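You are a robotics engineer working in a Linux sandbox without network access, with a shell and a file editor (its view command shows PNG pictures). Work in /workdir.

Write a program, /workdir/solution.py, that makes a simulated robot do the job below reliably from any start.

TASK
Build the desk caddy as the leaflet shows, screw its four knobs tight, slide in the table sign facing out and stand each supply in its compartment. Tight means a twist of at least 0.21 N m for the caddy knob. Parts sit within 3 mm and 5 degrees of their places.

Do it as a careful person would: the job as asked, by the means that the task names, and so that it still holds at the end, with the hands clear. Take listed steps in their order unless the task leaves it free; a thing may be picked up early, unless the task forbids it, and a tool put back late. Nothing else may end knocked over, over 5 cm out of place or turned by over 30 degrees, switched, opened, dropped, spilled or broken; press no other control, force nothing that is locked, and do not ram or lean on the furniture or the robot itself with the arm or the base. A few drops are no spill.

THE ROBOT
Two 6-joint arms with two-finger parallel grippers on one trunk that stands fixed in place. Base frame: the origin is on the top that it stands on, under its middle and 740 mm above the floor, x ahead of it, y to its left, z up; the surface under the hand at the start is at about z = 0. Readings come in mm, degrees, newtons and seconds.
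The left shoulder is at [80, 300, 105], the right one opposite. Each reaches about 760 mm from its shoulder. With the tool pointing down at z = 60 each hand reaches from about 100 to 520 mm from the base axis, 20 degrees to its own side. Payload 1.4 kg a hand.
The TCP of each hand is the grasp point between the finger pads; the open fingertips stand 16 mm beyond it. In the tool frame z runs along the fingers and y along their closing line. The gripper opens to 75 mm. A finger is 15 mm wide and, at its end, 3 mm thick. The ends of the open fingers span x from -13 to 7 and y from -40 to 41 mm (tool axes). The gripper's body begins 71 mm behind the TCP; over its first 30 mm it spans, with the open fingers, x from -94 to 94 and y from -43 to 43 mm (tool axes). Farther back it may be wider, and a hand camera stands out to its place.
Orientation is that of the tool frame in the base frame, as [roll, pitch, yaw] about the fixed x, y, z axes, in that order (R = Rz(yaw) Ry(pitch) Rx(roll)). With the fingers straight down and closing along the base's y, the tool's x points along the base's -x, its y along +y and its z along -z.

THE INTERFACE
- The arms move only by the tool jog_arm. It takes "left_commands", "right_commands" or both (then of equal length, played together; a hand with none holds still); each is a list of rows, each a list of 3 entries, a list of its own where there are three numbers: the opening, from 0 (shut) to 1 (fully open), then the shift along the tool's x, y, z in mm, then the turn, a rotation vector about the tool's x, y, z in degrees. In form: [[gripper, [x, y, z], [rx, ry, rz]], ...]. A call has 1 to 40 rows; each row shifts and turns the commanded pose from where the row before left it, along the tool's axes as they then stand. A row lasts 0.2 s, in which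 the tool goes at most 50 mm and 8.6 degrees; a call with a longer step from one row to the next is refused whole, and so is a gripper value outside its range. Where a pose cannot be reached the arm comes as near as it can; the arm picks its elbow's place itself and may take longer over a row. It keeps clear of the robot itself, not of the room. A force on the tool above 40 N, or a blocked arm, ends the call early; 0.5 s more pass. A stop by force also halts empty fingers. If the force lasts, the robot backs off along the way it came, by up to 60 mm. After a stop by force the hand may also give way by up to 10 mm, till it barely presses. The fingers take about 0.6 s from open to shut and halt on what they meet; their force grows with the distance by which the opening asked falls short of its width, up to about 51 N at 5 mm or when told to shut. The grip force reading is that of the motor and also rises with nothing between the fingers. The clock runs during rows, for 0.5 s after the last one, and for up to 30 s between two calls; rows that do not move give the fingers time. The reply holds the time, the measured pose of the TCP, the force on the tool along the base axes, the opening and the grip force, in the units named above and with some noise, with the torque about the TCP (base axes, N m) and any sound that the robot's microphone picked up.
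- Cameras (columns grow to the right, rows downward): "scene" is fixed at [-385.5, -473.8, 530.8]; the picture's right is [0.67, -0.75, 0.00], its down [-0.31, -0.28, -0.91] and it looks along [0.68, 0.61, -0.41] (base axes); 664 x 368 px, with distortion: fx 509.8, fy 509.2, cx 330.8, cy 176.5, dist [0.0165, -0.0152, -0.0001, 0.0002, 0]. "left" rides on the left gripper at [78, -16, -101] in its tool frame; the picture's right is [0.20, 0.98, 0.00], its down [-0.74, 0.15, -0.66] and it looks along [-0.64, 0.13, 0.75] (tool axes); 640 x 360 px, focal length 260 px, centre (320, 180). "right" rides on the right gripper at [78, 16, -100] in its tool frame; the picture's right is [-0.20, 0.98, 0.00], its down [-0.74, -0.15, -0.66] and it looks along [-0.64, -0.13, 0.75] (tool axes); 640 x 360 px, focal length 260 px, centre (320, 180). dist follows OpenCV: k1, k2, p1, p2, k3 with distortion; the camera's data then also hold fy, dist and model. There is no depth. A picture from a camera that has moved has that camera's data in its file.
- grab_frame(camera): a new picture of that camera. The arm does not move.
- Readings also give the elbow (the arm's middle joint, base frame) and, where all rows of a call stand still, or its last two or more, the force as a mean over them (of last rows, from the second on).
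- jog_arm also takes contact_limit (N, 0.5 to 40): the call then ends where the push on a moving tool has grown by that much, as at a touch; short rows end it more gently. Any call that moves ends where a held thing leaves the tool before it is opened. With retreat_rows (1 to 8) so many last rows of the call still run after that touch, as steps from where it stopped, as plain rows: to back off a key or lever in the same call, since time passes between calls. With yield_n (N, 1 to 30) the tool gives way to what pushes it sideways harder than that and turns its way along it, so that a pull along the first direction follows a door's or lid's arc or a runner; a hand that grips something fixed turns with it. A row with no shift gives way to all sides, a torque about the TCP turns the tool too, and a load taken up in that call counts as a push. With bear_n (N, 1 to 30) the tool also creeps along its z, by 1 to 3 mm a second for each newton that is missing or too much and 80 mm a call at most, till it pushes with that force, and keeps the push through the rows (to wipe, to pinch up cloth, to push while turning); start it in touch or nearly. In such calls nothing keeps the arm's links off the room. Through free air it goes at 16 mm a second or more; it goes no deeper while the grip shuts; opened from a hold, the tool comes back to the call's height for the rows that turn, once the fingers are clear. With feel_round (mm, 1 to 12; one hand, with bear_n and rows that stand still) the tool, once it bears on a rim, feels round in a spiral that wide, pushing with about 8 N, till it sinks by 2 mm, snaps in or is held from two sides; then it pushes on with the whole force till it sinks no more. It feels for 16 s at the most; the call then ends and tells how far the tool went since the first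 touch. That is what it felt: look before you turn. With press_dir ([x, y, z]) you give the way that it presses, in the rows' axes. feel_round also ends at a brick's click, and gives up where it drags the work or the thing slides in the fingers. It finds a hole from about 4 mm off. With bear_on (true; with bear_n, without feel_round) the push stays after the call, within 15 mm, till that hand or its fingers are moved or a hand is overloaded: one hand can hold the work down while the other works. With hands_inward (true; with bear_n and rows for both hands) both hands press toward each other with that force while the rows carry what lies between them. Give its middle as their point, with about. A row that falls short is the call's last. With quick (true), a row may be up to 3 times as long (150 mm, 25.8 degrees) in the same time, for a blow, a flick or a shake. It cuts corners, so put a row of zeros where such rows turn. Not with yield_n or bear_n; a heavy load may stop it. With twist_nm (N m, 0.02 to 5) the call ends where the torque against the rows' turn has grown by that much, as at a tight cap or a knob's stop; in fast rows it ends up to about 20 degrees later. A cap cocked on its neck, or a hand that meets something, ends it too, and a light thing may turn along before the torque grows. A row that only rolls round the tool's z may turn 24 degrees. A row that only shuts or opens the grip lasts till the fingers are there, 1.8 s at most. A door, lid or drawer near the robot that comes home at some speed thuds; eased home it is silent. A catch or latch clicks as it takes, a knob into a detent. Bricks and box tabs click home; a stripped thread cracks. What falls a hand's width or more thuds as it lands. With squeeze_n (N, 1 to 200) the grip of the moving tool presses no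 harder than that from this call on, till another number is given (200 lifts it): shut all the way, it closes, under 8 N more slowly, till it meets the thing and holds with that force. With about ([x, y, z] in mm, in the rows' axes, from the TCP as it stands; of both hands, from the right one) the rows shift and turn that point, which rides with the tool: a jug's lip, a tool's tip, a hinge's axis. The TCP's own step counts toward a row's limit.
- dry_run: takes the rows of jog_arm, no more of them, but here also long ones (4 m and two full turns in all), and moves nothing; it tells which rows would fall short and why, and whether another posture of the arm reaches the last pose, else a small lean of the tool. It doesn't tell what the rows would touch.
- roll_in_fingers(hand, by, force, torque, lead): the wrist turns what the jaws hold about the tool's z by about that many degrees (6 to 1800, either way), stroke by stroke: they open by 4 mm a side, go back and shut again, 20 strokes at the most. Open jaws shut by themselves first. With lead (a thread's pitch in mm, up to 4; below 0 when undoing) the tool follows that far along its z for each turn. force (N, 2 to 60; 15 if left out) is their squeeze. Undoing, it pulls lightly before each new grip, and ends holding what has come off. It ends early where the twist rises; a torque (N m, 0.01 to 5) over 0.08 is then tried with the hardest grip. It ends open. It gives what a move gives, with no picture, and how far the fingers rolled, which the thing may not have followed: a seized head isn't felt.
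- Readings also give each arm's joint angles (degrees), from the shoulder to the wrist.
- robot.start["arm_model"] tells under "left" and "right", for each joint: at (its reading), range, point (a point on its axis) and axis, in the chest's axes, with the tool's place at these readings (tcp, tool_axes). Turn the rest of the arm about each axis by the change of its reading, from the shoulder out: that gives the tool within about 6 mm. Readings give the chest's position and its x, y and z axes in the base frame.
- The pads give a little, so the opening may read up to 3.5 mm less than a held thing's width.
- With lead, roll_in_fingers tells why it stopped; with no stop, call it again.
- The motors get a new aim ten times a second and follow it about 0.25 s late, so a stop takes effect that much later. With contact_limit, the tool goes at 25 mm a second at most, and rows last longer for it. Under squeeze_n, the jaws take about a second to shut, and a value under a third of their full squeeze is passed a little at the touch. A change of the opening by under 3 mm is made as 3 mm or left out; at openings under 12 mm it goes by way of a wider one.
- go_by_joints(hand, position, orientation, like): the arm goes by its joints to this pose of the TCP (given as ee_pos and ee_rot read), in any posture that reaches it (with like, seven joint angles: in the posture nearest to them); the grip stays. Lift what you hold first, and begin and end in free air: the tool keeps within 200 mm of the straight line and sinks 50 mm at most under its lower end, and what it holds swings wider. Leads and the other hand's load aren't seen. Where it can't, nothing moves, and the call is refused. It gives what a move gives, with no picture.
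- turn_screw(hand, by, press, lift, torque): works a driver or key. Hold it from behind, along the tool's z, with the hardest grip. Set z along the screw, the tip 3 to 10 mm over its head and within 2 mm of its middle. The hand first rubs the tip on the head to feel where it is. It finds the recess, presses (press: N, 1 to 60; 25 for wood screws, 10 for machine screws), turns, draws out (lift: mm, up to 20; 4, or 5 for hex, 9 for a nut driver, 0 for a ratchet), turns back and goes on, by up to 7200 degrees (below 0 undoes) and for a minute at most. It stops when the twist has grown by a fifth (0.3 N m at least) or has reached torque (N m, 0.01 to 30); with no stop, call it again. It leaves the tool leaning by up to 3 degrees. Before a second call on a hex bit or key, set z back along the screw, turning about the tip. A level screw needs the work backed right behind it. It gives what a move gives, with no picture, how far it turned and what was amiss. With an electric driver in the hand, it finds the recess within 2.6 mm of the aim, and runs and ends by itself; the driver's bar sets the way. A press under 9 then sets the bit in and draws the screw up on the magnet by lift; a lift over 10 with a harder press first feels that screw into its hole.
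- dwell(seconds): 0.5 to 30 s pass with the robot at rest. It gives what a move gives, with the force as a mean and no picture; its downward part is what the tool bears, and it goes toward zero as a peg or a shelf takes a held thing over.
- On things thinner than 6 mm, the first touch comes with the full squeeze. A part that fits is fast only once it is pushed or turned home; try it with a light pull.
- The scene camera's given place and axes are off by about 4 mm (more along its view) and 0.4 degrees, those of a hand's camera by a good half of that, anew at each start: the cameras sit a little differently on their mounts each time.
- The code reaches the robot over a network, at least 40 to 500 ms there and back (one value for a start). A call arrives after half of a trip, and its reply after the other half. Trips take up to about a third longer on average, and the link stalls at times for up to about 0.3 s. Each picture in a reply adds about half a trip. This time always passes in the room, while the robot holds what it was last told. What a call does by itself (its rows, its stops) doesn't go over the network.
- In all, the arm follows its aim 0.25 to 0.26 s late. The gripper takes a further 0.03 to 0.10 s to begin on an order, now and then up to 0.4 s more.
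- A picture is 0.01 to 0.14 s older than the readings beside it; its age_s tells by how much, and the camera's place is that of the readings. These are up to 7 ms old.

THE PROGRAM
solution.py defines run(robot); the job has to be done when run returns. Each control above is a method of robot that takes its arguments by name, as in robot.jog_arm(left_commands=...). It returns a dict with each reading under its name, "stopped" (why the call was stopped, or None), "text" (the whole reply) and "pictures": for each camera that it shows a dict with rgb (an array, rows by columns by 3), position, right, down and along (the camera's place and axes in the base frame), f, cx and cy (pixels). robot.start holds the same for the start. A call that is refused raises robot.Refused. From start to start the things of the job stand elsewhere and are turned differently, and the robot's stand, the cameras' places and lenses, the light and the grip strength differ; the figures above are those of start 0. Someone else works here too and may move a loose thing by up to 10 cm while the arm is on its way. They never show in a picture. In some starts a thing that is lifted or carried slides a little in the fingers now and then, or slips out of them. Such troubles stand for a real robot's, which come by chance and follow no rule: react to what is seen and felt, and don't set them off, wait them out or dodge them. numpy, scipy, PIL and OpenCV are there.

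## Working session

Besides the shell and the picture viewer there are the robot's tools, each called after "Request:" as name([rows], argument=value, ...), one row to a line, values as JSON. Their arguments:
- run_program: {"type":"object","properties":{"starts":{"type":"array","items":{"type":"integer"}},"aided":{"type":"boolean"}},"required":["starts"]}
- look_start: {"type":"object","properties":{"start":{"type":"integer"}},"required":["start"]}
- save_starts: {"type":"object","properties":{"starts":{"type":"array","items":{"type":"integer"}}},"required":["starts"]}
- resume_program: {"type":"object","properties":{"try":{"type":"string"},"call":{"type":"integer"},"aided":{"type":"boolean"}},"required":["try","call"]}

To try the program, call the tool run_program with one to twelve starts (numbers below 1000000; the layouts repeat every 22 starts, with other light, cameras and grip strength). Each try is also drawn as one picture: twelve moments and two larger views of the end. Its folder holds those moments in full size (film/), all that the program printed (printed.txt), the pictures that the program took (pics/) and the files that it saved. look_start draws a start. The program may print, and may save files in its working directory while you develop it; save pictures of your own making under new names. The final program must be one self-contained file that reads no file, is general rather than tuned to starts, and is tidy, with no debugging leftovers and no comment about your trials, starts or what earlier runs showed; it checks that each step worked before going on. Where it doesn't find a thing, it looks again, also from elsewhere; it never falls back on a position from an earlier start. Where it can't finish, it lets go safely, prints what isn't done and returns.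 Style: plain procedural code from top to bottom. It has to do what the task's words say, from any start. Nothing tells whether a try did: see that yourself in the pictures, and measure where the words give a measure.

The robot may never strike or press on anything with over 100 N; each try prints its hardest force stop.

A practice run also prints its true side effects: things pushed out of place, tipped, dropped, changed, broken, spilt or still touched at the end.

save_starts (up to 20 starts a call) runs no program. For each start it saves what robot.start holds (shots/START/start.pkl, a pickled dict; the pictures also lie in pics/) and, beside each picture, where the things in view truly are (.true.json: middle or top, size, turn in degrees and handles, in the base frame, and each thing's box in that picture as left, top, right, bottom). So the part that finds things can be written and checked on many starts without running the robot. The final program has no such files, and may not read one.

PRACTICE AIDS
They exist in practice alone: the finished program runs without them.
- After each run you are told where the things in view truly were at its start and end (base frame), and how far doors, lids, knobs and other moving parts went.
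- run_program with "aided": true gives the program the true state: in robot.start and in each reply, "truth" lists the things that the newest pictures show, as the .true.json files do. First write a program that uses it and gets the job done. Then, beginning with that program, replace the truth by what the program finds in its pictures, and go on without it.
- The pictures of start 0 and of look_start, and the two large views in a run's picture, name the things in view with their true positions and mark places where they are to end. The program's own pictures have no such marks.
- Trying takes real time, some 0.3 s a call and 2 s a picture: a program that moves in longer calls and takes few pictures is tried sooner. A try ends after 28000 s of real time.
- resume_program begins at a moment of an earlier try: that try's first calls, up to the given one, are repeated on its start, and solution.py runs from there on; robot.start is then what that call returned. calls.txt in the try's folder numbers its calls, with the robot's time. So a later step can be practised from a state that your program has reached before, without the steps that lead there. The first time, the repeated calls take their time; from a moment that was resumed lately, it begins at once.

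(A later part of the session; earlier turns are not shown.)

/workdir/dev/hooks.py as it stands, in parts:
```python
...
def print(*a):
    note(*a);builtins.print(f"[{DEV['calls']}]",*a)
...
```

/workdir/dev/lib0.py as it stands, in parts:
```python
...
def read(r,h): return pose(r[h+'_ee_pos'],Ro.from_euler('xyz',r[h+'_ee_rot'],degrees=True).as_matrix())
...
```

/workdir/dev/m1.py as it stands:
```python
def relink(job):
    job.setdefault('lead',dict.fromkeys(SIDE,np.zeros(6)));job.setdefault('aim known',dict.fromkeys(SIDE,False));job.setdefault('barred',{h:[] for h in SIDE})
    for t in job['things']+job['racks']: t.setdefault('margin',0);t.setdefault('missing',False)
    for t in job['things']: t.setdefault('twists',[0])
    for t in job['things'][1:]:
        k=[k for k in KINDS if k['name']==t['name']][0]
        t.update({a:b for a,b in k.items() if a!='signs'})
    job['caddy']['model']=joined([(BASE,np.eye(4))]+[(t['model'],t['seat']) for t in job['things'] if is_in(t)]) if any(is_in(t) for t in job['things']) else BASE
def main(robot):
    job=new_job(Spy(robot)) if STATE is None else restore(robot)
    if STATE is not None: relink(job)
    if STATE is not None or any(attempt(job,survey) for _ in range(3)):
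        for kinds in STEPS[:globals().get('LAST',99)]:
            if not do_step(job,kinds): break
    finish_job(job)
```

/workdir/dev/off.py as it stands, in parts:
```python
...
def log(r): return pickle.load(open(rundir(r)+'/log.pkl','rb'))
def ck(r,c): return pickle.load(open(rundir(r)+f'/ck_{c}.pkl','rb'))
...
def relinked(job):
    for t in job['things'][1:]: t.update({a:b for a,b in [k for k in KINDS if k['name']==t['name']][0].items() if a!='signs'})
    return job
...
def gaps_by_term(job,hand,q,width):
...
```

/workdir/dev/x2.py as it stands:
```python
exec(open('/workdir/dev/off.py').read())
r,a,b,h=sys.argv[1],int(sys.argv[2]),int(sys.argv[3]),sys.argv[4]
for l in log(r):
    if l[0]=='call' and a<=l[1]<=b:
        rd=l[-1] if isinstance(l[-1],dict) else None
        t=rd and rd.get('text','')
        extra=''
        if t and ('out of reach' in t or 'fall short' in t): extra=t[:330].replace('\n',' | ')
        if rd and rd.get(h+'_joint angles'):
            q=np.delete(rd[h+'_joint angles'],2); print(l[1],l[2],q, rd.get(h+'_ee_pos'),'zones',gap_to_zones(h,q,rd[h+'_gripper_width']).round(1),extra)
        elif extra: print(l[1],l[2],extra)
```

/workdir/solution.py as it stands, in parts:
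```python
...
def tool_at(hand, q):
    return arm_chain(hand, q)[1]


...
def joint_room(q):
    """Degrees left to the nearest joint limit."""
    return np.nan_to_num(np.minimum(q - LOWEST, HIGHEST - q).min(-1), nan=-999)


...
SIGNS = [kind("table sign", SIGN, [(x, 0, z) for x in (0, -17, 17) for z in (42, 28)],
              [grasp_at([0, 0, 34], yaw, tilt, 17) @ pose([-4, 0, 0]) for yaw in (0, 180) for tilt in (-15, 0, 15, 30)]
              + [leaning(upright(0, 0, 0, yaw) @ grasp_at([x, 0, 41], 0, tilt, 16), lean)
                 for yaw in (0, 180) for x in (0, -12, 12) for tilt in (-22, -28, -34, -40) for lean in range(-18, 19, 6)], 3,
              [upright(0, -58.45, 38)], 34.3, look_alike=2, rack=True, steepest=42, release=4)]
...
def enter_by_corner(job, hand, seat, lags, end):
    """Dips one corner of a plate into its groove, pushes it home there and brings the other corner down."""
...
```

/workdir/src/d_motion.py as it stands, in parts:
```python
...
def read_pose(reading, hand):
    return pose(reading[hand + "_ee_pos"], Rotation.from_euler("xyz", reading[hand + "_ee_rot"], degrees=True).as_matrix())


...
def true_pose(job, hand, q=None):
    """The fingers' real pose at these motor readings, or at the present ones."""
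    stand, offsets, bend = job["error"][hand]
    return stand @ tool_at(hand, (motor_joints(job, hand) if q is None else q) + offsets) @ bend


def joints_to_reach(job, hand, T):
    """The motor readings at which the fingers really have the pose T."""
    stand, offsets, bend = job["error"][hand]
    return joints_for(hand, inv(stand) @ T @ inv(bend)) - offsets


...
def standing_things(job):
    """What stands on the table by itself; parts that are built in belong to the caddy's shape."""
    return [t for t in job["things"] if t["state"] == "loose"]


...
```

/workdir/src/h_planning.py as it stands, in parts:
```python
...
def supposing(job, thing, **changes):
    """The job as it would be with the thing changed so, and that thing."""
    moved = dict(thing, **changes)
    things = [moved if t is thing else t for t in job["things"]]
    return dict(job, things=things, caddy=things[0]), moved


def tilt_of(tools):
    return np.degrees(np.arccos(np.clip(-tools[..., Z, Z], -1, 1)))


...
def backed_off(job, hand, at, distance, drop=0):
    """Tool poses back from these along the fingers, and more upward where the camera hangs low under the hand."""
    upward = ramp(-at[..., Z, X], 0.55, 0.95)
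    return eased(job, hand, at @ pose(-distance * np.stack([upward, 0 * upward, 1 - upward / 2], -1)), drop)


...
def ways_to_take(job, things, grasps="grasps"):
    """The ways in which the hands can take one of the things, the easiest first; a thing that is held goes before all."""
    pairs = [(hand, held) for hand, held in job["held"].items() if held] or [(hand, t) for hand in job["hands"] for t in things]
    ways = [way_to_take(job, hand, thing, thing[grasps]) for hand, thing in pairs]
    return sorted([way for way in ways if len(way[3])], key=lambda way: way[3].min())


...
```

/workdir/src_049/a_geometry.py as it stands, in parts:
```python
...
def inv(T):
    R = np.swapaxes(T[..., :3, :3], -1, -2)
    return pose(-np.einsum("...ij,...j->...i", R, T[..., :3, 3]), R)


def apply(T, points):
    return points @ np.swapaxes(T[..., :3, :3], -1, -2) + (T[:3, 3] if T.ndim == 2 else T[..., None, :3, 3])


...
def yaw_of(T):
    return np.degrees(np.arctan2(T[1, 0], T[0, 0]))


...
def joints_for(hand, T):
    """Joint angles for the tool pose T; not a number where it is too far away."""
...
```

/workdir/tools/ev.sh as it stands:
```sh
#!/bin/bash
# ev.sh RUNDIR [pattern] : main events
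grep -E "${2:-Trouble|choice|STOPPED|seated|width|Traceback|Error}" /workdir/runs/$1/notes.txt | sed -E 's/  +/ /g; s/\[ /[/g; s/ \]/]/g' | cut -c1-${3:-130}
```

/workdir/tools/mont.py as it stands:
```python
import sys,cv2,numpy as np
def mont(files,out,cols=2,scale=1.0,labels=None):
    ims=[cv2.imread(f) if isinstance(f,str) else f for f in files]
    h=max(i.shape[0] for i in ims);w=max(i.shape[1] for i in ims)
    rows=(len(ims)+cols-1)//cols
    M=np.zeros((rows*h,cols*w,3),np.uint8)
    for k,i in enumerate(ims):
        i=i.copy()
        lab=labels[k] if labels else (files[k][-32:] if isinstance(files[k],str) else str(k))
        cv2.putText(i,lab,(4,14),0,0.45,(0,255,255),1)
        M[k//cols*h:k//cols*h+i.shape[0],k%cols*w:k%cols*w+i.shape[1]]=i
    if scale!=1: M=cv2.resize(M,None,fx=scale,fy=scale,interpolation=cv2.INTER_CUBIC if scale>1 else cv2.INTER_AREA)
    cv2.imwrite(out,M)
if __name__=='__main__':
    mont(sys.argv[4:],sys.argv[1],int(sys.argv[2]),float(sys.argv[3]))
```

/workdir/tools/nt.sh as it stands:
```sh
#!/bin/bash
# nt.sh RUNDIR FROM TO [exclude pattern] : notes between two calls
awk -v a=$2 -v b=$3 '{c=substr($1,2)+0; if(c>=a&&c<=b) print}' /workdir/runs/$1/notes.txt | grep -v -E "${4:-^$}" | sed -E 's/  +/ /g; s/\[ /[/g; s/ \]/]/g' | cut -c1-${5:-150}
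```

View /workdir/v/v2.png

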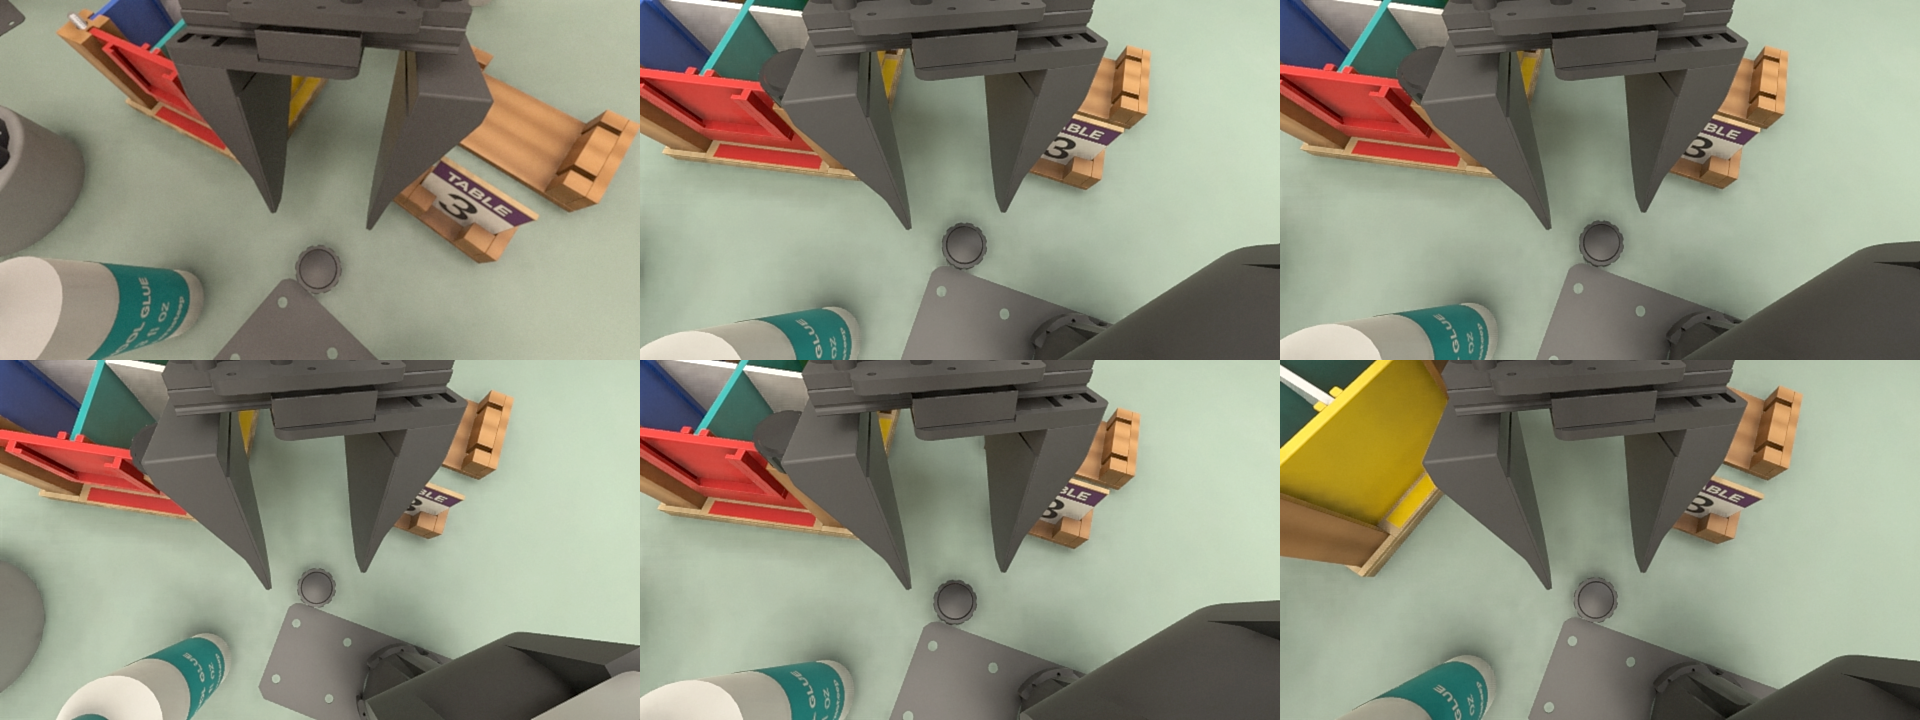

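```bash
cd /workdir && cat > dev/x7.py <<'EOF'
exec(open('/workdir/dev/off.py').read())
r='049_start364';job=relinked(ck(r,1105))
print(job['caddy']['pose'][:3,3],yaw_of(job['caddy']['pose']),job['troubles'])
print([(t['name'],t['state'],(job['caddy']['pose']@t['seat'])[:3,3].round()) for t in job['things'] if t['name']=='knob' and 'seat' in t])
for l in log(r):
    if l[0]=='call' and l[1] in (1091,1094,1107,1110):
        h='left' if l[1]<1100 else 'right'
        q=joints_for(h,read_pose(l[-1],h));print(l[1],true_pose(job,h,q)[:3,3],gaps_by_term(job,h,q,47)[:3])
        if l[1] in (1094,1110):
            T=true_pose(job,h,q);F=np.array(l[-1][h+'_wrist_force']);Mo=np.array(l[-1][h+'_moment'])*1000
            p=T[:3,3]+np.cross(F,Mo)/(F@F)
            for z in (70,90,110,130):
                pt=p+F*(z-p[2])/F[2];print('   line',pt,'tool',apply(inv(T),pt),'caddy',apply(inv(job['caddy']['pose']),pt))
knob=[t for t in standing_things(job) if t['name']=='knob'][0];print(knob['pose'][:3,3],knob['standoff'])
for h,t,g,c in ways_to_take(job,[knob]):
    for n in np.argsort(c)[:4]:
        at=knob['pose']@g[n];print(h,c[n],tilt_of(at),yaw_of(at))
        for d in (0,10,22,27,35,48):
            q=joints_to_reach(job,h,backed_off(job,h,at,d));print('    ',d,true_pose(job,h,q)[:3,3],q,gaps_by_term(supposing(job,knob,margin=-3)[0],h,q,47)[:2])
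EOF
python3 dev/x7.py
```

```text
[187.   -58.77  -0.3 ] -78.07457468251795 1
[('knob', 'built', array([ 145., -123.,   72.])), ('knob', 'built', array([ 251., -101.,   73.])), ('knob', 'built', array([228.,   5.,  73.]))]
1091 [ 136.01 -198.16   55.26] [(6.0, 'hand', 11, 'caddy'), (24.4, 'hand', 23, 'table sign'), (29.6, 'hand', 'parked', 1)]
1094 [ 132.53 -201.5    52.18] [(6.6, 'hand', 14, 'caddy'), (21.8, 'hand', 'parked', 1), (23.8, 'hand', 26, 'table sign')]
   line [180.29 -67.3   70.  ] tool [-98.05  91.14 -51.82] caddy [ 6.83 -7.89 70.37]
   line [186.42 -54.72  90.  ] tool [-102.77   98.81  -74.5 ] caddy [-4.25  0.83 90.29]
   line [192.55 -42.14 110.  ] tool [-107.5   106.48  -97.19] caddy [-15.33   9.56 110.22]
   line [198.67 -29.56 130.  ] tool [-112.22  114.15 -119.88] caddy [-26.41  18.28 130.14]
1107 [ 123.25 -207.14   72.92] [(7.8, 'hand', 16, 'caddy'), (8.6, 'self'), (26.7, 'hand', 26, 'table sign')]
1110 [ 121.04 -207.59   67.56] [(4.9, 'hand', 16, 'caddy'), (6.4, 'self'), (24.2, 'hand', 26, 'table sign')]
   line [ 196.   -117.45   70.  ] tool [-94.65  39.76 -56.67] caddy [59.14 -2.88 70.44]
   line [ 198.21 -119.15   90.  ] tool [-85.32  38.12 -74.5 ] caddy [61.22 -0.93 90.43]
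   line [ 200.43 -120.84  110.  ] tool [-75.99  36.47 -92.33] caddy [ 63.3    1.01 110.42]
   line [ 202.64 -122.54  130.  ] tool [ -66.65   34.82 -110.17] caddy [ 65.38   2.95 130.41]
[ 108.8  -217.63    0.26] 36.3
right 3.590192171340626 29.686219303665464 -149.87473040341155
     0 [ 113.94 -214.76   20.68] [ 41.86   8.66 133.68  68.11  82.26   5.16] [(4.3, 'hand', 31, 'table sign'), (5.3, 'hand', 35, 'caddy')]
     10 [ 118.24 -212.31   29.37] [ 41.56   8.32 131.61  70.55  82.42   4.89] [(3.6, 'hand', 14, 'caddy'), (8.6, 'hand', 31, 'table sign')]
     22 [ 123.41 -209.37   39.79] [ 41.21   8.06 129.05  73.4   82.59   4.59] [(1.9, 'hand', 14, 'caddy'), (10.9, 'self')]
     27 [ 125.56 -208.15   44.14] [ 41.07   7.99 127.96  74.57  82.66   4.47] [(1.7, 'hand', 16, 'caddy'), (10.9, 'self')]
     35 [ 129.01 -206.19   51.09] [ 40.85   7.93 126.19  76.42  82.77   4.28] [(0.5, 'hand', 16, 'caddy'), (11.5, 'self')]
     48 [ 134.6  -203.01   62.38] [ 40.51   7.97 123.24  79.38  82.94   3.98] [(0.7, 'hand', 16, 'caddy'), (13.8, 'self')]
```

```bash
cd /workdir && python3 -m pyflakes --version 2>/dev/null; cat tools/build.py; cat > dev/x7.py <<'EOF'
exec(open('/workdir/dev/off.py').read())
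job=relinked(ck('049_start368',1521));hand='right'
class R:
    Refused=ValueError
job['robot']=R()
def drive(job,hand,path,rest=1,**o):
    print('drive',len(path),joint_room(np.array(path)).min().round(1))
    q=np.array(path)[-1];job['aim'][hand]=q;T=tool_at(hand,q);job['reading']=dict(job['reading']);job['reading'][hand+'_ee_pos']=T[:3,3];job['reading'][hand+'_ee_rot']=Rotation.from_matrix(T[:3,:3]).as_euler('xyz',degrees=True)
look=lambda *a:None
see=see_held=lambda *a:None
print(enter_by_corner(job,hand,SIGNS[0]['seats'][0],[],1))
print(enter_by_corner(job,hand,SIGNS[0]['seats'][0],[],-1))
EOF
python3 dev/x7.py 2>&1 | grep -v "^lag\|^line"; rm -rf src_050; cp -r src src_050; python3 tools/build.py dev/m1.py; wc -l solution.py
```

```text
import sys,glob,zlib,base64
# build.py [dev/exp.py [RUNDIR CALL]]  -> solution.py ; without arguments the clean final file
src=''.join(open(f).read() for f in sorted(glob.glob('/workdir/src/*.py')))
if len(sys.argv)>1:
    src+='\n'+open('/workdir/dev/hooks.py').read()
    if len(sys.argv)>2:
        d=glob.glob(f'/workdir/runs/{sys.argv[2]}*')[0]
        src+=f"\nSTATE_CALL={sys.argv[3]}\nSTATE='{base64.b64encode(zlib.compress(open(f'{d}/ck_{sys.argv[3]}.pkl','rb').read())).decode()}'\n"
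    else: src+='\nSTATE=None\n'
    src+=open(sys.argv[1]).read()
    src+='''
def run(robot):
    try: main(robot)
    except Exception: traceback.print_exc(file=__import__('sys').stdout)
    finally: finish()
'''
else:
    import re
    src=re.sub(r'(?m)^ *(note|checkpoint)\(.*\n','',src).rstrip()+'\n'
compile(src,'solution.py','exec');open('/workdir/solution.py','w').write(src);print(len(src.splitlines()),'lines')
drive 6 11.2
drive 7 18.8
corners -1.8 [0. 0.] [-5.5  2.5] [0.1, 0.6, 2.9]
drive 7 13.3
corners 2.5 [-0. -0.] [-6. -6.] [0.1, 0.6, 2.9]
drive 4 13.4
corners 0.0 [-0.  0.] [-9. -9.] [0.1, 0.6, 2.9]
True
drive 6 15.1
drive 7 18.8
corners -1.8 [0. 0.] [-5.5  2.5] [0.1, 0.6, 2.9]
drive 7 13.3
corners 2.5 [-0. -0.] [-6. -6.] [0.1, 0.6, 2.9]
drive 4 13.4
corners 0.0 [-0.  0.] [-9. -9.] [0.1, 0.6, 2.9]
True
2451 lines
2451 solution.py
```

Request:
run_program(starts=[374,390,387,389,377,379,392,393])

```text
start 374: the program ran to its end; ended at 1854 s after 1128 calls; force stops 0; side effects: none; picture: runs/050_start374/film.png
truly, at the start (base frame, mm): caddy base middle [263.0, 215.0, 40.0], turned 87.0 degrees; corner post middle [325.0, 504.0, 33.0], turned 103.0 degrees; corner post middle [297.0, 580.0, 33.0], turned -103.0 degrees; red caddy wall middle [203.0, 405.0, 36.0], turned -90.0 degrees; yellow caddy wall middle [294.0, 405.0, 36.0], turned -90.0 degrees; green caddy wall middle [338.0, 405.0, 36.0], turned -90.0 degrees; blue caddy wall middle [250.0, 405.0, 36.0], turned -90.0 degrees; lower divider middle [255.0, 45.0, 35.0], turned -90.0 degrees; upper divider middle [295.0, 45.0, 35.0], turned -90.0 degrees; table sign middle [190.0, 45.0, 30.0], turned -90.0 degrees; crayon tube middle [364.0, 60.0, 51.0], turned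 76.0 degrees; glue stick middle [125.0, -156.0, 55.0], turned -11.0 degrees; glue bottle middle [73.0, 125.0, 65.0], turned -99.0 degrees; pencil tube middle [219.0, -61.0, 56.0], turned 62.0 degrees; caddy knob middle [404.0, 351.0, 7.0], turned 82.0 degrees; caddy knob middle [400.0, 182.0, 7.0], turned 50.0 degrees
truly, at the end (base frame, mm): caddy base middle [302.0, 222.0, 40.0], turned 110.0 degrees; corner post middle [334.0, 292.0, 40.0], turned -160.0 degrees; corner post middle [371.0, 190.0, 40.0], turned 110.0 degrees; corner post middle [232.0, 254.0, 40.0], turned -70.0 degrees; corner post middle [270.0, 153.0, 40.0], turned 20.0 degrees; red caddy wall middle [353.0, 241.0, 41.0], turned 110.0 degrees; yellow caddy wall middle [283.0, 271.0, 41.0], turned -160.0 degrees; green caddy wall middle [253.0, 204.0, 41.0], turned -69.0 degrees; blue caddy wall middle [320.0, 173.0, 41.0], turned 20.0 degrees; lower divider middle [301.0, 222.0, 40.0], turned 111.0 degrees; upper divider middle [301.0, 222.0, 40.0], turned 20.0 degrees; table sign middle [357.0, 243.0, 63.0], turned 110.0 degrees; crayon tube middle [337.0, 208.0, 61.0], turned -171.0 degrees; glue stick middle [317.0, 257.0, 65.0], turned -65.0 degrees; glue bottle middle [271.0, 237.0, 75.0], turned 71.0 degrees; pencil tube middle [286.0, 190.0, 66.0], turned 172.0 degrees
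[1128] The caddy is built and filled.

start 390: the program ran to its end; ended at 2585 s after 1432 calls; force stops 0; side effects: none; picture: runs/050_start390/film.png
truly, at the start (base frame, mm): caddy base middle [143.0, 1.0, 40.0], turned 178.0 degrees; corner post middle [30.0, 122.0, 33.0], turned 167.0 degrees; corner post middle [353.0, 37.0, 33.0], turned 132.0 degrees; corner post middle [311.0, 422.0, 33.0], turned -122.0 degrees; corner post middle [403.0, 263.0, 33.0], turned 179.0 degrees; red caddy wall middle [203.0, 155.0, 36.0], turned -90.0 degrees; yellow caddy wall middle [294.0, 155.0, 36.0], turned -90.0 degrees; green caddy wall middle [338.0, 155.0, 36.0], turned -90.0 degrees; blue caddy wall middle [250.0, 155.0, 36.0], turned -90.0 degrees; lower divider middle [255.0, -205.0, 35.0], turned -90.0 degrees; upper divider middle [295.0, -205.0, 35.0], turned -90.0 degrees; table sign middle [190.0, -205.0, 30.0], turned -90.0 degrees; crayon tube middle [250.0, -321.0, 51.0], turned -32.0 degrees; glue stick middle [393.0, -283.0, 55.0], turned 130.0 degrees; glue bottle middle [262.0, -81.0, 65.0], turned 87.0 degrees; pencil tube middle [429.0, -393.0, 56.0], turned 2.0 degrees
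truly, at the end (base frame, mm): caddy base middle [157.0, -35.0, 40.0], turned 155.0 degrees; corner post middle [131.0, 37.0, 40.0], turned -115.0 degrees; corner post middle [183.0, -107.0, 40.0], turned 65.0 degrees; corner post middle [228.0, -9.0, 40.0], turned 154.0 degrees; corner post middle [85.0, -62.0, 40.0], turned -25.0 degrees; red caddy wall middle [180.0, 15.0, 41.0], turned 155.0 degrees; yellow caddy wall middle [109.0, -14.0, 41.0], turned -115.0 degrees; green caddy wall middle [135.0, -82.0, 41.0], turned -25.0 degrees; blue caddy wall middle [204.0, -57.0, 41.0], turned 65.0 degrees; lower divider middle [156.0, -35.0, 40.0], turned 155.0 degrees; upper divider middle [156.0, -35.0, 40.0], turned -115.0 degrees; table sign middle [181.0, 18.0, 63.0], turned 155.0 degrees; crayon tube middle [188.0, -21.0, 61.0], turned -70.0 degrees; glue stick middle [146.0, 0.0, 65.0], turned -136.0 degrees; glue bottle middle [125.0, -47.0, 75.0], turned 92.0 degrees; pencil tube middle [169.0, -67.0, 66.0], turned 156.0 degrees
[809] Trouble: a pose is out of reach
[902] Trouble: something is in the hand's way
[1269] Trouble: the crayon tube does not go in
[1432] The caddy is built and filled.

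start 387: the program ran to its end; ended at 1982 s after 1235 calls; force stops 0; side effects: none; picture: runs/050_start387/film.png
truly, at the start (base frame, mm): caddy base middle [198.0, 9.0, 40.0], turned 56.0 degrees; corner post middle [307.0, 304.0, 33.0], turned -117.0 degrees; corner post middle [399.0, 233.0, 33.0], turned 57.0 degrees; corner post middle [359.0, 320.0, 33.0], turned 8.0 degrees; corner post middle [285.0, 440.0, 33.0], turned 88.0 degrees; red caddy wall middle [203.0, 205.0, 36.0], turned -90.0 degrees; yellow caddy wall middle [294.0, 205.0, 36.0], turned -90.0 degrees; green caddy wall middle [338.0, 205.0, 36.0], turned -90.0 degrees; blue caddy wall middle [250.0, 205.0, 36.0], turned -90.0 degrees; lower divider middle [255.0, -155.0, 35.0], turned -90.0 degrees; upper divider middle [295.0, -155.0, 35.0], turned -90.0 degrees; crayon tube middle [359.0, -74.0, 51.0], turned -110.0 degrees; glue stick middle [170.0, -357.0, 55.0], turned -155.0 degrees; glue bottle middle [510.0, -202.0, 65.0], turned -159.0 degrees; pencil tube middle [100.0, -169.0, 56.0], turned -171.0 degrees; caddy knob middle [124.0, 151.0, 7.0], turned 5.0 degrees
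truly, at the end (base frame, mm): caddy base middle [174.0, 59.0, 40.0], turned -50.0 degrees; corner post middle [99.0, 66.0, 40.0], turned -50.0 degrees; corner post middle [168.0, -17.0, 40.0], turned 40.0 degrees; corner post middle [251.0, 52.0, 40.0], turned 130.0 degrees; red caddy wall middle [132.0, 23.0, 41.0], turned -50.0 degrees; yellow caddy wall middle [208.0, 19.0, 41.0], turned 40.0 degrees; green caddy wall middle [215.0, 92.0, 41.0], turned 130.0 degrees; blue caddy wall middle [141.0, 98.0, 41.0], turned -140.0 degrees; lower divider middle [175.0, 58.0, 40.0], turned -50.0 degrees; upper divider middle [175.0, 58.0, 40.0], turned -140.0 degrees; table sign middle [130.0, 21.0, 63.0], turned -50.0 degrees; crayon tube middle [138.0, 61.0, 61.0], turned -160.0 degrees; glue stick middle [170.0, 25.0, 65.0], turned -145.0 degrees; glue bottle middle [209.0, 55.0, 75.0], turned 136.0 degrees; pencil tube middle [177.0, 97.0, 66.0], turned 139.0 degrees; caddy knob middle [181.0, 135.0, 80.0], turned -150.0 degrees
[730] Trouble: a pose is out of reach
[754] Trouble: a pose is out of reach
[773] Trouble: a pose is out of reach
[785] Trouble: a pose is out of reach
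[804] Trouble: a pose is out of reach
[1235] The caddy is built and filled.

start 389: the program ran to its end; ended at 2042 s after 1210 calls; force stops 0; side effects: none; picture: runs/050_start389/film.png
truly, at the start (base frame, mm): caddy base middle [157.0, -7.0, 40.0], turned -7.0 degrees; corner post middle [285.0, 308.0, 33.0], turned -43.0 degrees; corner post middle [300.0, 445.0, 33.0], turned -153.0 degrees; corner post middle [400.0, 248.0, 33.0], turned 87.0 degrees; corner post middle [278.0, 98.0, 33.0], turned 52.0 degrees; red caddy wall middle [203.0, 205.0, 36.0], turned -90.0 degrees; yellow caddy wall middle [294.0, 205.0, 36.0], turned -90.0 degrees; green caddy wall middle [338.0, 205.0, 36.0], turned -90.0 degrees; blue caddy wall middle [250.0, 205.0, 36.0], turned -90.0 degrees; lower divider middle [255.0, -155.0, 35.0], turned -90.0 degrees; upper divider middle [295.0, -155.0, 35.0], turned -90.0 degrees; table sign middle [190.0, -155.0, 30.0], turned -90.0 degrees; crayon tube middle [37.0, -101.0, 51.0], turned -103.0 degrees; glue stick middle [306.0, 25.0, 55.0], turned -12.0 degrees; glue bottle middle [454.0, -261.0, 65.0], turned -1.0 degrees; pencil tube middle [522.0, -264.0, 56.0], turned 172.0 degrees
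truly, at the end (base frame, mm): caddy base middle [166.0, 15.0, 40.0], turned -64.0 degrees; corner post middle [238.0, -10.0, 40.0], turned 116.0 degrees; corner post middle [94.0, 40.0, 40.0], turned -64.0 degrees; corner post middle [191.0, 88.0, 40.0], turned -154.0 degrees; corner post middle [141.0, -57.0, 40.0], turned 26.0 degrees; red caddy wall middle [116.0, -9.0, 41.0], turned -64.0 degrees; yellow caddy wall middle [189.0, -32.0, 41.0], turned 26.0 degrees; green caddy wall middle [213.0, 38.0, 41.0], turned 116.0 degrees; blue caddy wall middle [143.0, 62.0, 41.0], turned -154.0 degrees; lower divider middle [166.0, 15.0, 40.0], turned 116.0 degrees; upper divider middle [166.0, 15.0, 40.0], turned -154.0 degrees; table sign middle [113.0, -10.0, 63.0], turned -64.0 degrees; crayon tube middle [131.0, 30.0, 61.0], turned -77.0 degrees; glue stick middle [153.0, -18.0, 65.0], turned -46.0 degrees; glue bottle middle [200.0, 4.0, 75.0], turned 70.0 degrees; pencil tube middle [178.0, 49.0, 66.0], turned -99.0 degrees
[1210] The caddy is built and filled.

start 377: the program ran to its end; ended at 2296 s after 1433 calls; force stops 0; side effects: none; picture: runs/050_start377/film.png
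truly, at the start (base frame, mm): caddy base middle [230.0, 215.0, 40.0], turned 142.0 degrees; corner post middle [130.0, 450.0, 33.0], turned 148.0 degrees; corner post middle [251.0, 546.0, 33.0], turned -113.0 degrees; corner post middle [160.0, 550.0, 33.0], turned -127.0 degrees; corner post middle [396.0, 527.0, 33.0], turned -14.0 degrees; red caddy wall middle [203.0, 405.0, 36.0], turned -90.0 degrees; yellow caddy wall middle [294.0, 405.0, 36.0], turned -90.0 degrees; green caddy wall middle [338.0, 405.0, 36.0], turned -90.0 degrees; blue caddy wall middle [250.0, 405.0, 36.0], turned -90.0 degrees; lower divider middle [255.0, 45.0, 35.0], turned -90.0 degrees; upper divider middle [295.0, 45.0, 35.0], turned -90.0 degrees; table sign middle [190.0, 45.0, 30.0], turned -90.0 degrees; crayon tube middle [80.0, 63.0, 51.0], turned 169.0 degrees; glue stick middle [576.0, -25.0, 55.0], turned 123.0 degrees; glue bottle middle [-1.0, 152.0, 65.0], turned -177.0 degrees; pencil tube middle [391.0, -231.0, 56.0], turned -7.0 degrees
truly, at the end (base frame, mm): caddy base middle [278.0, 200.0, 40.0], turned 10.0 degrees; corner post middle [321.0, 263.0, 40.0], turned -170.0 degrees; corner post middle [234.0, 137.0, 40.0], turned 10.0 degrees; corner post middle [215.0, 244.0, 40.0], turned -80.0 degrees; red caddy wall middle [287.0, 146.0, 41.0], turned 10.0 degrees; yellow caddy wall middle [329.0, 209.0, 41.0], turned 100.0 degrees; green caddy wall middle [269.0, 252.0, 41.0], turned -170.0 degrees; blue caddy wall middle [226.0, 191.0, 41.0], turned -80.0 degrees; lower divider middle [278.0, 200.0, 40.0], turned -170.0 degrees; upper divider middle [278.0, 200.0, 40.0], turned 100.0 degrees; table sign middle [287.0, 142.0, 63.0], turned 10.0 degrees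; crayon tube middle [253.0, 171.0, 61.0], turned -166.0 degrees; glue stick middle [305.0, 180.0, 65.0], turned -17.0 degrees; glue bottle middle [297.0, 231.0, 75.0], turned -154.0 degrees; pencil tube middle [247.0, 221.0, 66.0], turned 122.0 degrees; caddy knob middle [215.0, 244.0, 80.0], turned -171.0 degrees
[958] Trouble: stopped in row 7 (left hand): the arm was blocked (arm near the robot's body)
[971] Trouble: stopped in row 7 (left hand): the arm was blocked (arm near the robot's body)
[985] Trouble: stopped in row 7 (left hand): the arm was blocked (arm near the robot's body)
[998] Trouble: stopped in row 8 (left hand): the arm was blocked (arm near the robot's body)
[1012] Trouble: stopped in row 7 (left hand): the arm was blocked (arm near the robot's body)
[1026] Trouble: stopped in row 7 (left hand): the arm was blocked (arm near the robot's body)
[1433] The caddy is built and filled.

start 379: the program ran to its end; ended at 2093 s after 1371 calls; force stops 0; side effects: none; picture: runs/050_start379/film.png
truly, at the start (base frame, mm): caddy base middle [262.0, 4.0, 40.0], turned -78.0 degrees; corner post middle [252.0, 331.0, 33.0], turned -177.0 degrees; corner post middle [448.0, 265.0, 33.0], turned -175.0 degrees; corner post middle [145.0, 286.0, 33.0], turned 81.0 degrees; red caddy wall middle [203.0, 205.0, 36.0], turned -90.0 degrees; yellow caddy wall middle [294.0, 205.0, 36.0], turned -90.0 degrees; green caddy wall middle [338.0, 205.0, 36.0], turned -90.0 degrees; blue caddy wall middle [250.0, 205.0, 36.0], turned -90.0 degrees; lower divider middle [255.0, -155.0, 35.0], turned -90.0 degrees; upper divider middle [295.0, -155.0, 35.0], turned -90.0 degrees; table sign middle [190.0, -155.0, 30.0], turned -90.0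 degrees; crayon tube middle [255.0, -287.0, 51.0], turned 101.0 degrees; glue stick middle [364.0, -273.0, 55.0], turned -36.0 degrees; glue bottle middle [356.0, -170.0, 65.0], turned 73.0 degrees; pencil tube middle [122.0, -174.0, 56.0], turned -145.0 degrees; caddy knob middle [384.0, 32.0, 7.0], turned -163.0 degrees
truly, at the end (base frame, mm): caddy base middle [282.0, 42.0, 40.0], turned 163.0 degrees; corner post middle [350.0, 78.0, 40.0], turned 163.0 degrees; corner post middle [318.0, -25.0, 40.0], turned 73.0 degrees; corner post middle [215.0, 6.0, 40.0], turned -17.0 degrees; corner post middle [246.0, 110.0, 40.0], turned -107.0 degrees; red caddy wall middle [298.0, 95.0, 41.0], turned 163.0 degrees; yellow caddy wall middle [232.0, 57.0, 41.0], turned -107.0 degrees; green caddy wall middle [267.0, -7.0, 41.0], turned -17.0 degrees; blue caddy wall middle [332.0, 27.0, 41.0], turned 73.0 degrees; lower divider middle [282.0, 43.0, 40.0], turned 163.0 degrees; upper divider middle [282.0, 43.0, 40.0], turned 73.0 degrees; table sign middle [299.0, 99.0, 63.0], turned 163.0 degrees; crayon tube middle [314.0, 60.0, 61.0], turned 39.0 degrees; glue stick middle [263.0, 73.0, 65.0], turned -113.0 degrees; glue bottle middle [248.0, 25.0, 75.0], turned 26.0 degrees; pencil tube middle [298.0, 12.0, 66.0], turned -103.0 degrees
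[1371] The caddy is built and filled.

start 392: the program ran to its end; ended at 2096 s after 1424 calls; force stops 1, the hardest at 40 N; side effects: none; picture: runs/050_start392/film.png
truly, at the start (base frame, mm): caddy base middle [172.0, 474.0, 40.0], turned 76.0 degrees; corner post middle [225.0, 902.0, 33.0], turned -171.0 degrees; corner post middle [94.0, 760.0, 33.0], turned -115.0 degrees; corner post middle [269.0, 785.0, 33.0], turned -16.0 degrees; corner post middle [70.0, 673.0, 33.0], turned -13.0 degrees; red caddy wall middle [153.0, 655.0, 36.0], turned -90.0 degrees; yellow caddy wall middle [244.0, 655.0, 36.0], turned -90.0 degrees; green caddy wall middle [288.0, 655.0, 36.0], turned -90.0 degrees; blue caddy wall middle [200.0, 655.0, 36.0], turned -90.0 degrees; lower divider middle [205.0, 295.0, 35.0], turned -90.0 degrees; upper divider middle [245.0, 295.0, 35.0], turned -90.0 degrees; table sign middle [140.0, 295.0, 30.0], turned -90.0 degrees; glue stick middle [-47.0, 228.0, 55.0], turned -86.0 degrees; glue bottle middle [349.0, 240.0, 65.0], turned 155.0 degrees; caddy knob middle [345.0, 365.0, 7.0], turned 166.0 degrees; caddy knob middle [12.0, 401.0, 7.0], turned -86.0 degrees
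truly, at the end (base frame, mm): caddy base middle [107.0, 506.0, 40.0], turned 133.0 degrees; corner post middle [183.0, 503.0, 40.0], turned 133.0 degrees; corner post middle [30.0, 508.0, 40.0], turned -47.0 degrees; corner post middle [104.0, 429.0, 40.0], turned 43.0 degrees; corner post middle [109.0, 582.0, 40.0], turned -137.0 degrees; red caddy wall middle [147.0, 543.0, 41.0], turned 133.0 degrees; yellow caddy wall middle [71.0, 543.0, 41.0], turned -137.0 degrees; green caddy wall middle [69.0, 470.0, 41.0], turned -47.0 degrees; blue caddy wall middle [143.0, 467.0, 41.0], turned 43.0 degrees; lower divider middle [106.0, 505.0, 40.0], turned -47.0 degrees; upper divider middle [107.0, 505.0, 40.0], turned 43.0 degrees; table sign middle [140.0, 295.0, 30.0], turned -90.0 degrees; glue stick middle [-47.0, 228.0, 55.0], turned -86.0 degrees; glue bottle middle [349.0, 240.0, 65.0], turned 155.0 degrees; pencil tube middle [280.0, 98.0, 56.0], turned 19.0 degrees; caddy knob middle [31.0, 508.0, 80.0], turned -67.0 degrees
[1204] Trouble: the hand does not settle over the table sign
[1218] Trouble: the hand does not settle over the table sign
[1334] Trouble: stopped in row 4 (left hand): the force on the tool passed its limit at 40 N (the readings are from after the stop)
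[1349] Trouble: the hand does not settle over the table sign
[1369] Trouble: the hand does not settle over the table sign
[1381] Trouble: the hand does not settle over the table sign
[1405] Trouble: the hand does not settle over the table sign
[1413] Trouble: a pose is out of reach
[1418] Trouble: a pose is out of reach
[1424] Not done: glue bottle, crayon tube, glue stick, pencil tube, table sign

start 393: the program ran to its end; ended at 2067 s after 1248 calls; force stops 0; side effects: none; picture: runs/050_start393/film.png
truly, at the start (base frame, mm): caddy base middle [260.0, 220.0, 40.0], turned -90.0 degrees; corner post middle [137.0, 253.0, 33.0], turned -69.0 degrees; corner post middle [365.0, 280.0, 33.0], turned -128.0 degrees; corner post middle [99.0, 546.0, 33.0], turned -42.0 degrees; red caddy wall middle [203.0, 405.0, 36.0], turned -90.0 degrees; yellow caddy wall middle [294.0, 405.0, 36.0], turned -90.0 degrees; green caddy wall middle [338.0, 405.0, 36.0], turned -90.0 degrees; blue caddy wall middle [250.0, 405.0, 36.0], turned -90.0 degrees; lower divider middle [255.0, 45.0, 35.0], turned -90.0 degrees; upper divider middle [295.0, 45.0, 35.0], turned -90.0 degrees; table sign middle [190.0, 45.0, 30.0], turned -90.0 degrees; crayon tube middle [102.0, 164.0, 51.0], turned 117.0 degrees; glue stick middle [352.0, -57.0, 55.0], turned 43.0 degrees; glue bottle middle [495.0, 10.0, 65.0], turned -22.0 degrees; pencil tube middle [479.0, -106.0, 56.0], turned 19.0 degrees; caddy knob middle [378.0, 557.0, 7.0], turned -175.0 degrees
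truly, at the end (base frame, mm): caddy base middle [319.0, 235.0, 40.0], turned -142.0 degrees; corner post middle [243.0, 244.0, 40.0], turned -52.0 degrees; corner post middle [395.0, 226.0, 40.0], turned 128.0 degrees; corner post middle [328.0, 311.0, 40.0], turned -142.0 degrees; corner post middle [310.0, 159.0, 40.0], turned 38.0 degrees; red caddy wall middle [285.0, 278.0, 41.0], turned -142.0 degrees; yellow caddy wall middle [278.0, 203.0, 41.0], turned -52.0 degrees; green caddy wall middle [351.0, 194.0, 41.0], turned 38.0 degrees; blue caddy wall middle [360.0, 267.0, 41.0], turned 128.0 degrees; lower divider middle [320.0, 235.0, 40.0], turned 38.0 degrees; upper divider middle [319.0, 235.0, 40.0], turned -52.0 degrees; table sign middle [283.0, 281.0, 63.0], turned -142.0 degrees; crayon tube middle [319.0, 272.0, 61.0], turned 80.0 degrees; glue stick middle [282.0, 238.0, 65.0], turned 36.0 degrees; glue bottle middle [310.0, 199.0, 75.0], turned 0.0 degrees; pencil tube middle [352.0, 231.0, 66.0], turned -108.0 degrees
[1248] The caddy is built and filled.
```

```bash
cd /workdir; bash tools/ev.sh 050_start392 "choice\|Trouble" 150 | tail -32; bash tools/nt.sh 050_start392 1180 1222 "signs" 170 | cut -c1-170
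```

```text
[1181 1914s] locate caddy 0.87 0.72 [0.67 -0.24 -0.24 -0.01 -0.14 -0.1]
[1182 1914s] reach miss [1.26 -0.78 -36.38 0.19 0.02 -0.07]
[1183 1917s] lag [0.2 -0.29 0.33 0.39 -0.13 0.11] [-0.89 0.81 -0.44]
[1184 1917s] locate caddy 0.82 0.74 [0.31 -0.2 -0.05 0.18 0.13 0.14]
[1184 1917s] reach miss [1.3 -1.47 -0.63 -0.15 0.19 0.29]
[1185 1919s] settle [-0.44 -0.3 -0.9 -0.06 -0.17 0.09]
[1186 1921s] width 4.6 8.8
[1191 1929s] locate caddy 0.82 0.72 [6.57 -0.36 0.64 -0.21 0.15 1.04]
[1191 1929s] CHECKPOINT before table sign
[1191 1929s] direct table sign 4.57
[1191 1929s] choice building_plans build left table sign 24.92 [0. -58.45 38.] -180.0
[1194 1933s] locate table sign 0.95 0.98 [1.26 -3.06 0.91 -0.49 -0.47 0.]
[1195 1933s] CHECKPOINT before table sign
[1195 1933s] direct table sign 6.08
[1195 1933s] choice building_plans build left table sign 32.89 [0. -58.45 38.] -180.0
[1198 1935s] locate table sign 0.81 0.93 [1.04 1.25 3.52 -0.16 0.22 0.21]
[1199 1935s] reach miss [-3.3 0.47 -16.37 0.14 -16.99 0.17]
[1200 1938s] lag [0. 0.29 -0. 0.35 0.07 0.1] [1.12 0.82 -0.63]
[1201 1938s] locate table sign 0.94 0.99 [0.02 -0.22 -2.3 0.47 -0.36 -0.25]
[1201 1938s] reach miss [2.24 1.31 -2. -0.8 0.13 -0.44]
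[1202 1940s] lag [0.05 -0.18 -0.23 0.11 0.14 -0.03] [1.29 0.76 0.04]
[1203 1940s] locate table sign 0.91 0.98 [-0.04 0.28 -0.05 0.16 0.05 0.04]
[1203 1940s] reach miss [-0.39 0. 0.58 0.15 -0.34 -0.16]
[1204 1942s] settle [0.11 0.24 -9.82 -0.06 -1.74 -0.15]
[1204 1942s] Trouble: the hand does not settle over the table sign
[1205 1944s] CHECKPOINT before table sign
[1205 1944s] direct table sign 8.53
[1205 1944s] choice building_plans build left table sign 24.92 [0. -58.45 38.] -180.0
[1208 1946s] locate table sign 0.93 0.99 [-0.85 -0.57 -0.69 -0.38 -0.1 0.01]
[1209 1946s] CHECKPOINT before table sign
[1209 1946s] direct table sign 9.53
[1209 1946s] choice building_plans build left table sign 32.89 [0. -58.45 38.] -180.0
[1212 1948s] locate table sign 0.85 0.94 [0.95 0.4 2.11 0.04 0.04 0.28]
[1213 1948s] reach miss [-2.91 -0.18 -19.1 0.08 -17.03 0.5]
[1214 1951s] lag [0.03 0.05 0.02 0.47 0.3 0.02] [1.72 0.55 -1.]
[1215 1951s] locate table sign 0.92 0.99 [-0.27 -0.01 -0.78 0.23 0.24 -0.41]
[1215 1951s] reach miss [0.83 2.03 -0.77 -0.64 0.5 -0.42]
[1216 1954s] lag [-0.37 -0.27 -0.08 0.37 -0.15 -0.29] [0.33 1.87 -1.07]
[1217 1954s] locate table sign 0.91 0.98 [0.15 0.01 -0.37 0.01 -0.33 0.22]
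[1217 1954s] reach miss [1.93 -1.24 -0.28 0.33 -0.41 0.15]
[1218 1955s] settle [0.26 0.34 -10.19 0.22 -1.67 0.22]
[1218 1955s] Trouble: the hand does not settle over the table sign
[1219 1957s] CHECKPOINT before table sign
[1219 1957s] direct table sign 9.67
[1219 1957s] choice building_plans build left table sign 28.14 [0. -58.45 38.] -180.0
[1222 1959s] locate table sign 0.89 0.97 [-1. -1. -0.83 -0.09 0.55 -0.27]
```

```bash
cd /workdir && bash tools/ev.sh 050_start377 "choice\|Trouble" 150 | awk -F'[][ ]' '$2>=900 && $2<1100'; python3 dev/x2.py 050_start377 950 960 left | cut -c1-200; bash tools/ev.sh 050_start387 "choice\|Trouble" 150 | awk -F'[][ ]' '$2>=680 && $2<860'; python3 dev/x2.py 050_start387 724 731 left | cut -c1-120;  python3 dev/x2.py 050_start387 724 731 right | cut -c1-120
```

```text
952 jog_arm [-19.3 -36.4 131.   82.6  93.3  60.3] [166.1, 307.0, 114.8] zones 13.7 
954 jog_arm [-25.6 -35.3 135.9  78.3  89.7  54.5] [164.4, 309.4, 93.9] zones 7.4 
955 jog_arm [-25.6 -35.3 135.9  78.3  89.7  54.6] [164.5, 309.4, 93.9] zones 17.4 
956 jog_arm [ -7.8 -29.2 133.3  74.7  89.5   9.9] [165.1, 305.2, 92.9] zones 11.4 
957 jog_arm [ -8.1 -29.2 133.2  75.   89.3   9.8] [164.6, 305.0, 93.5] zones 11.2 
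958 jog_arm [-15.9 -30.8 134.3  76.   89.5  28.7] [162.9, 305.7, 92.4] zones 13.7 
959 jog_arm [-15.2 -29.3 122.1  86.1  89.5  28.9] [166.8, 305.3, 142.4] zones 30.7 
960 go_by_joints [-15.8 -29.3 122.2  86.1  89.4  28.8] [166.7, 306.3, 142.2] zones 30.2 
724 jog_arm [-15.2 -30.1  84.3  75.1  90.1  -0.2] [262.0, 355.5, 339.6] zones 119.2 
725 jog_arm [-15.2 -30.1  84.3  75.1  90.1  -0.2] [262.0, 355.5, 339.6] zones 119.2 
726 jog_arm [-15.2 -30.1  84.3  75.1  90.1  -0.2] [261.8, 355.5, 339.5] zones 119.2 
728 jog_arm [-15.2 -30.1  84.3  75.1  90.1  -0.3] [261.8, 355.6, 339.5] zones 119.1 
729 jog_arm [-15.2 -30.1  84.3  75.1  90.1  -0.3] [261.8, 355.6, 339.5] zones 119.1 
730 jog_arm [-15.2 -30.1  84.3  75.1  90.1  -0.3] [261.8, 355.6, 339.5] zones 119.1 t: 1141.1 | left_ee_pos: [261.8, 355
731 jog_arm [-15.2 -30.1  84.3  75.1  90.1  -0.3] [261.8, 355.6, 339.5] zones 119.1 
724 jog_arm [ 70.7  -3.2 113.9  67.3  90.1 105.6] [111.2, -25.6, 98.4] zones 58.0 
725 jog_arm [ 70.5  -3.2 113.8  67.1  90.  105.4] [112.4, -24.7, 99.0] zones 59.3 
726 jog_arm [ 86.4   5.8 103.5  68.7  89.2 -53.6] [111.0, -22.8, 101.5] zones 19.2 
728 jog_arm [ 86.4   5.7 104.4  68.2  89.2 -53. ] [110.3, -25.1, 98.4] zones 18.1 
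729 jog_arm [ 86.4   5.7 104.4  68.2  89.3 -53. ] [110.6, -25.0, 98.4] zones 18.2 
730 jog_arm [ 86.5   5.8 104.5  68.1  88.8 -53. ] [108.6, -25.0, 97.3] zones 16.8 t: 1141.1 | left_ee_pos: [261.8, 355.6
731 jog_arm [ 86.5   6.  105.2  67.9  87.9 -53. ] [105.7, -27.4, 93.1] zones 14.6 
```

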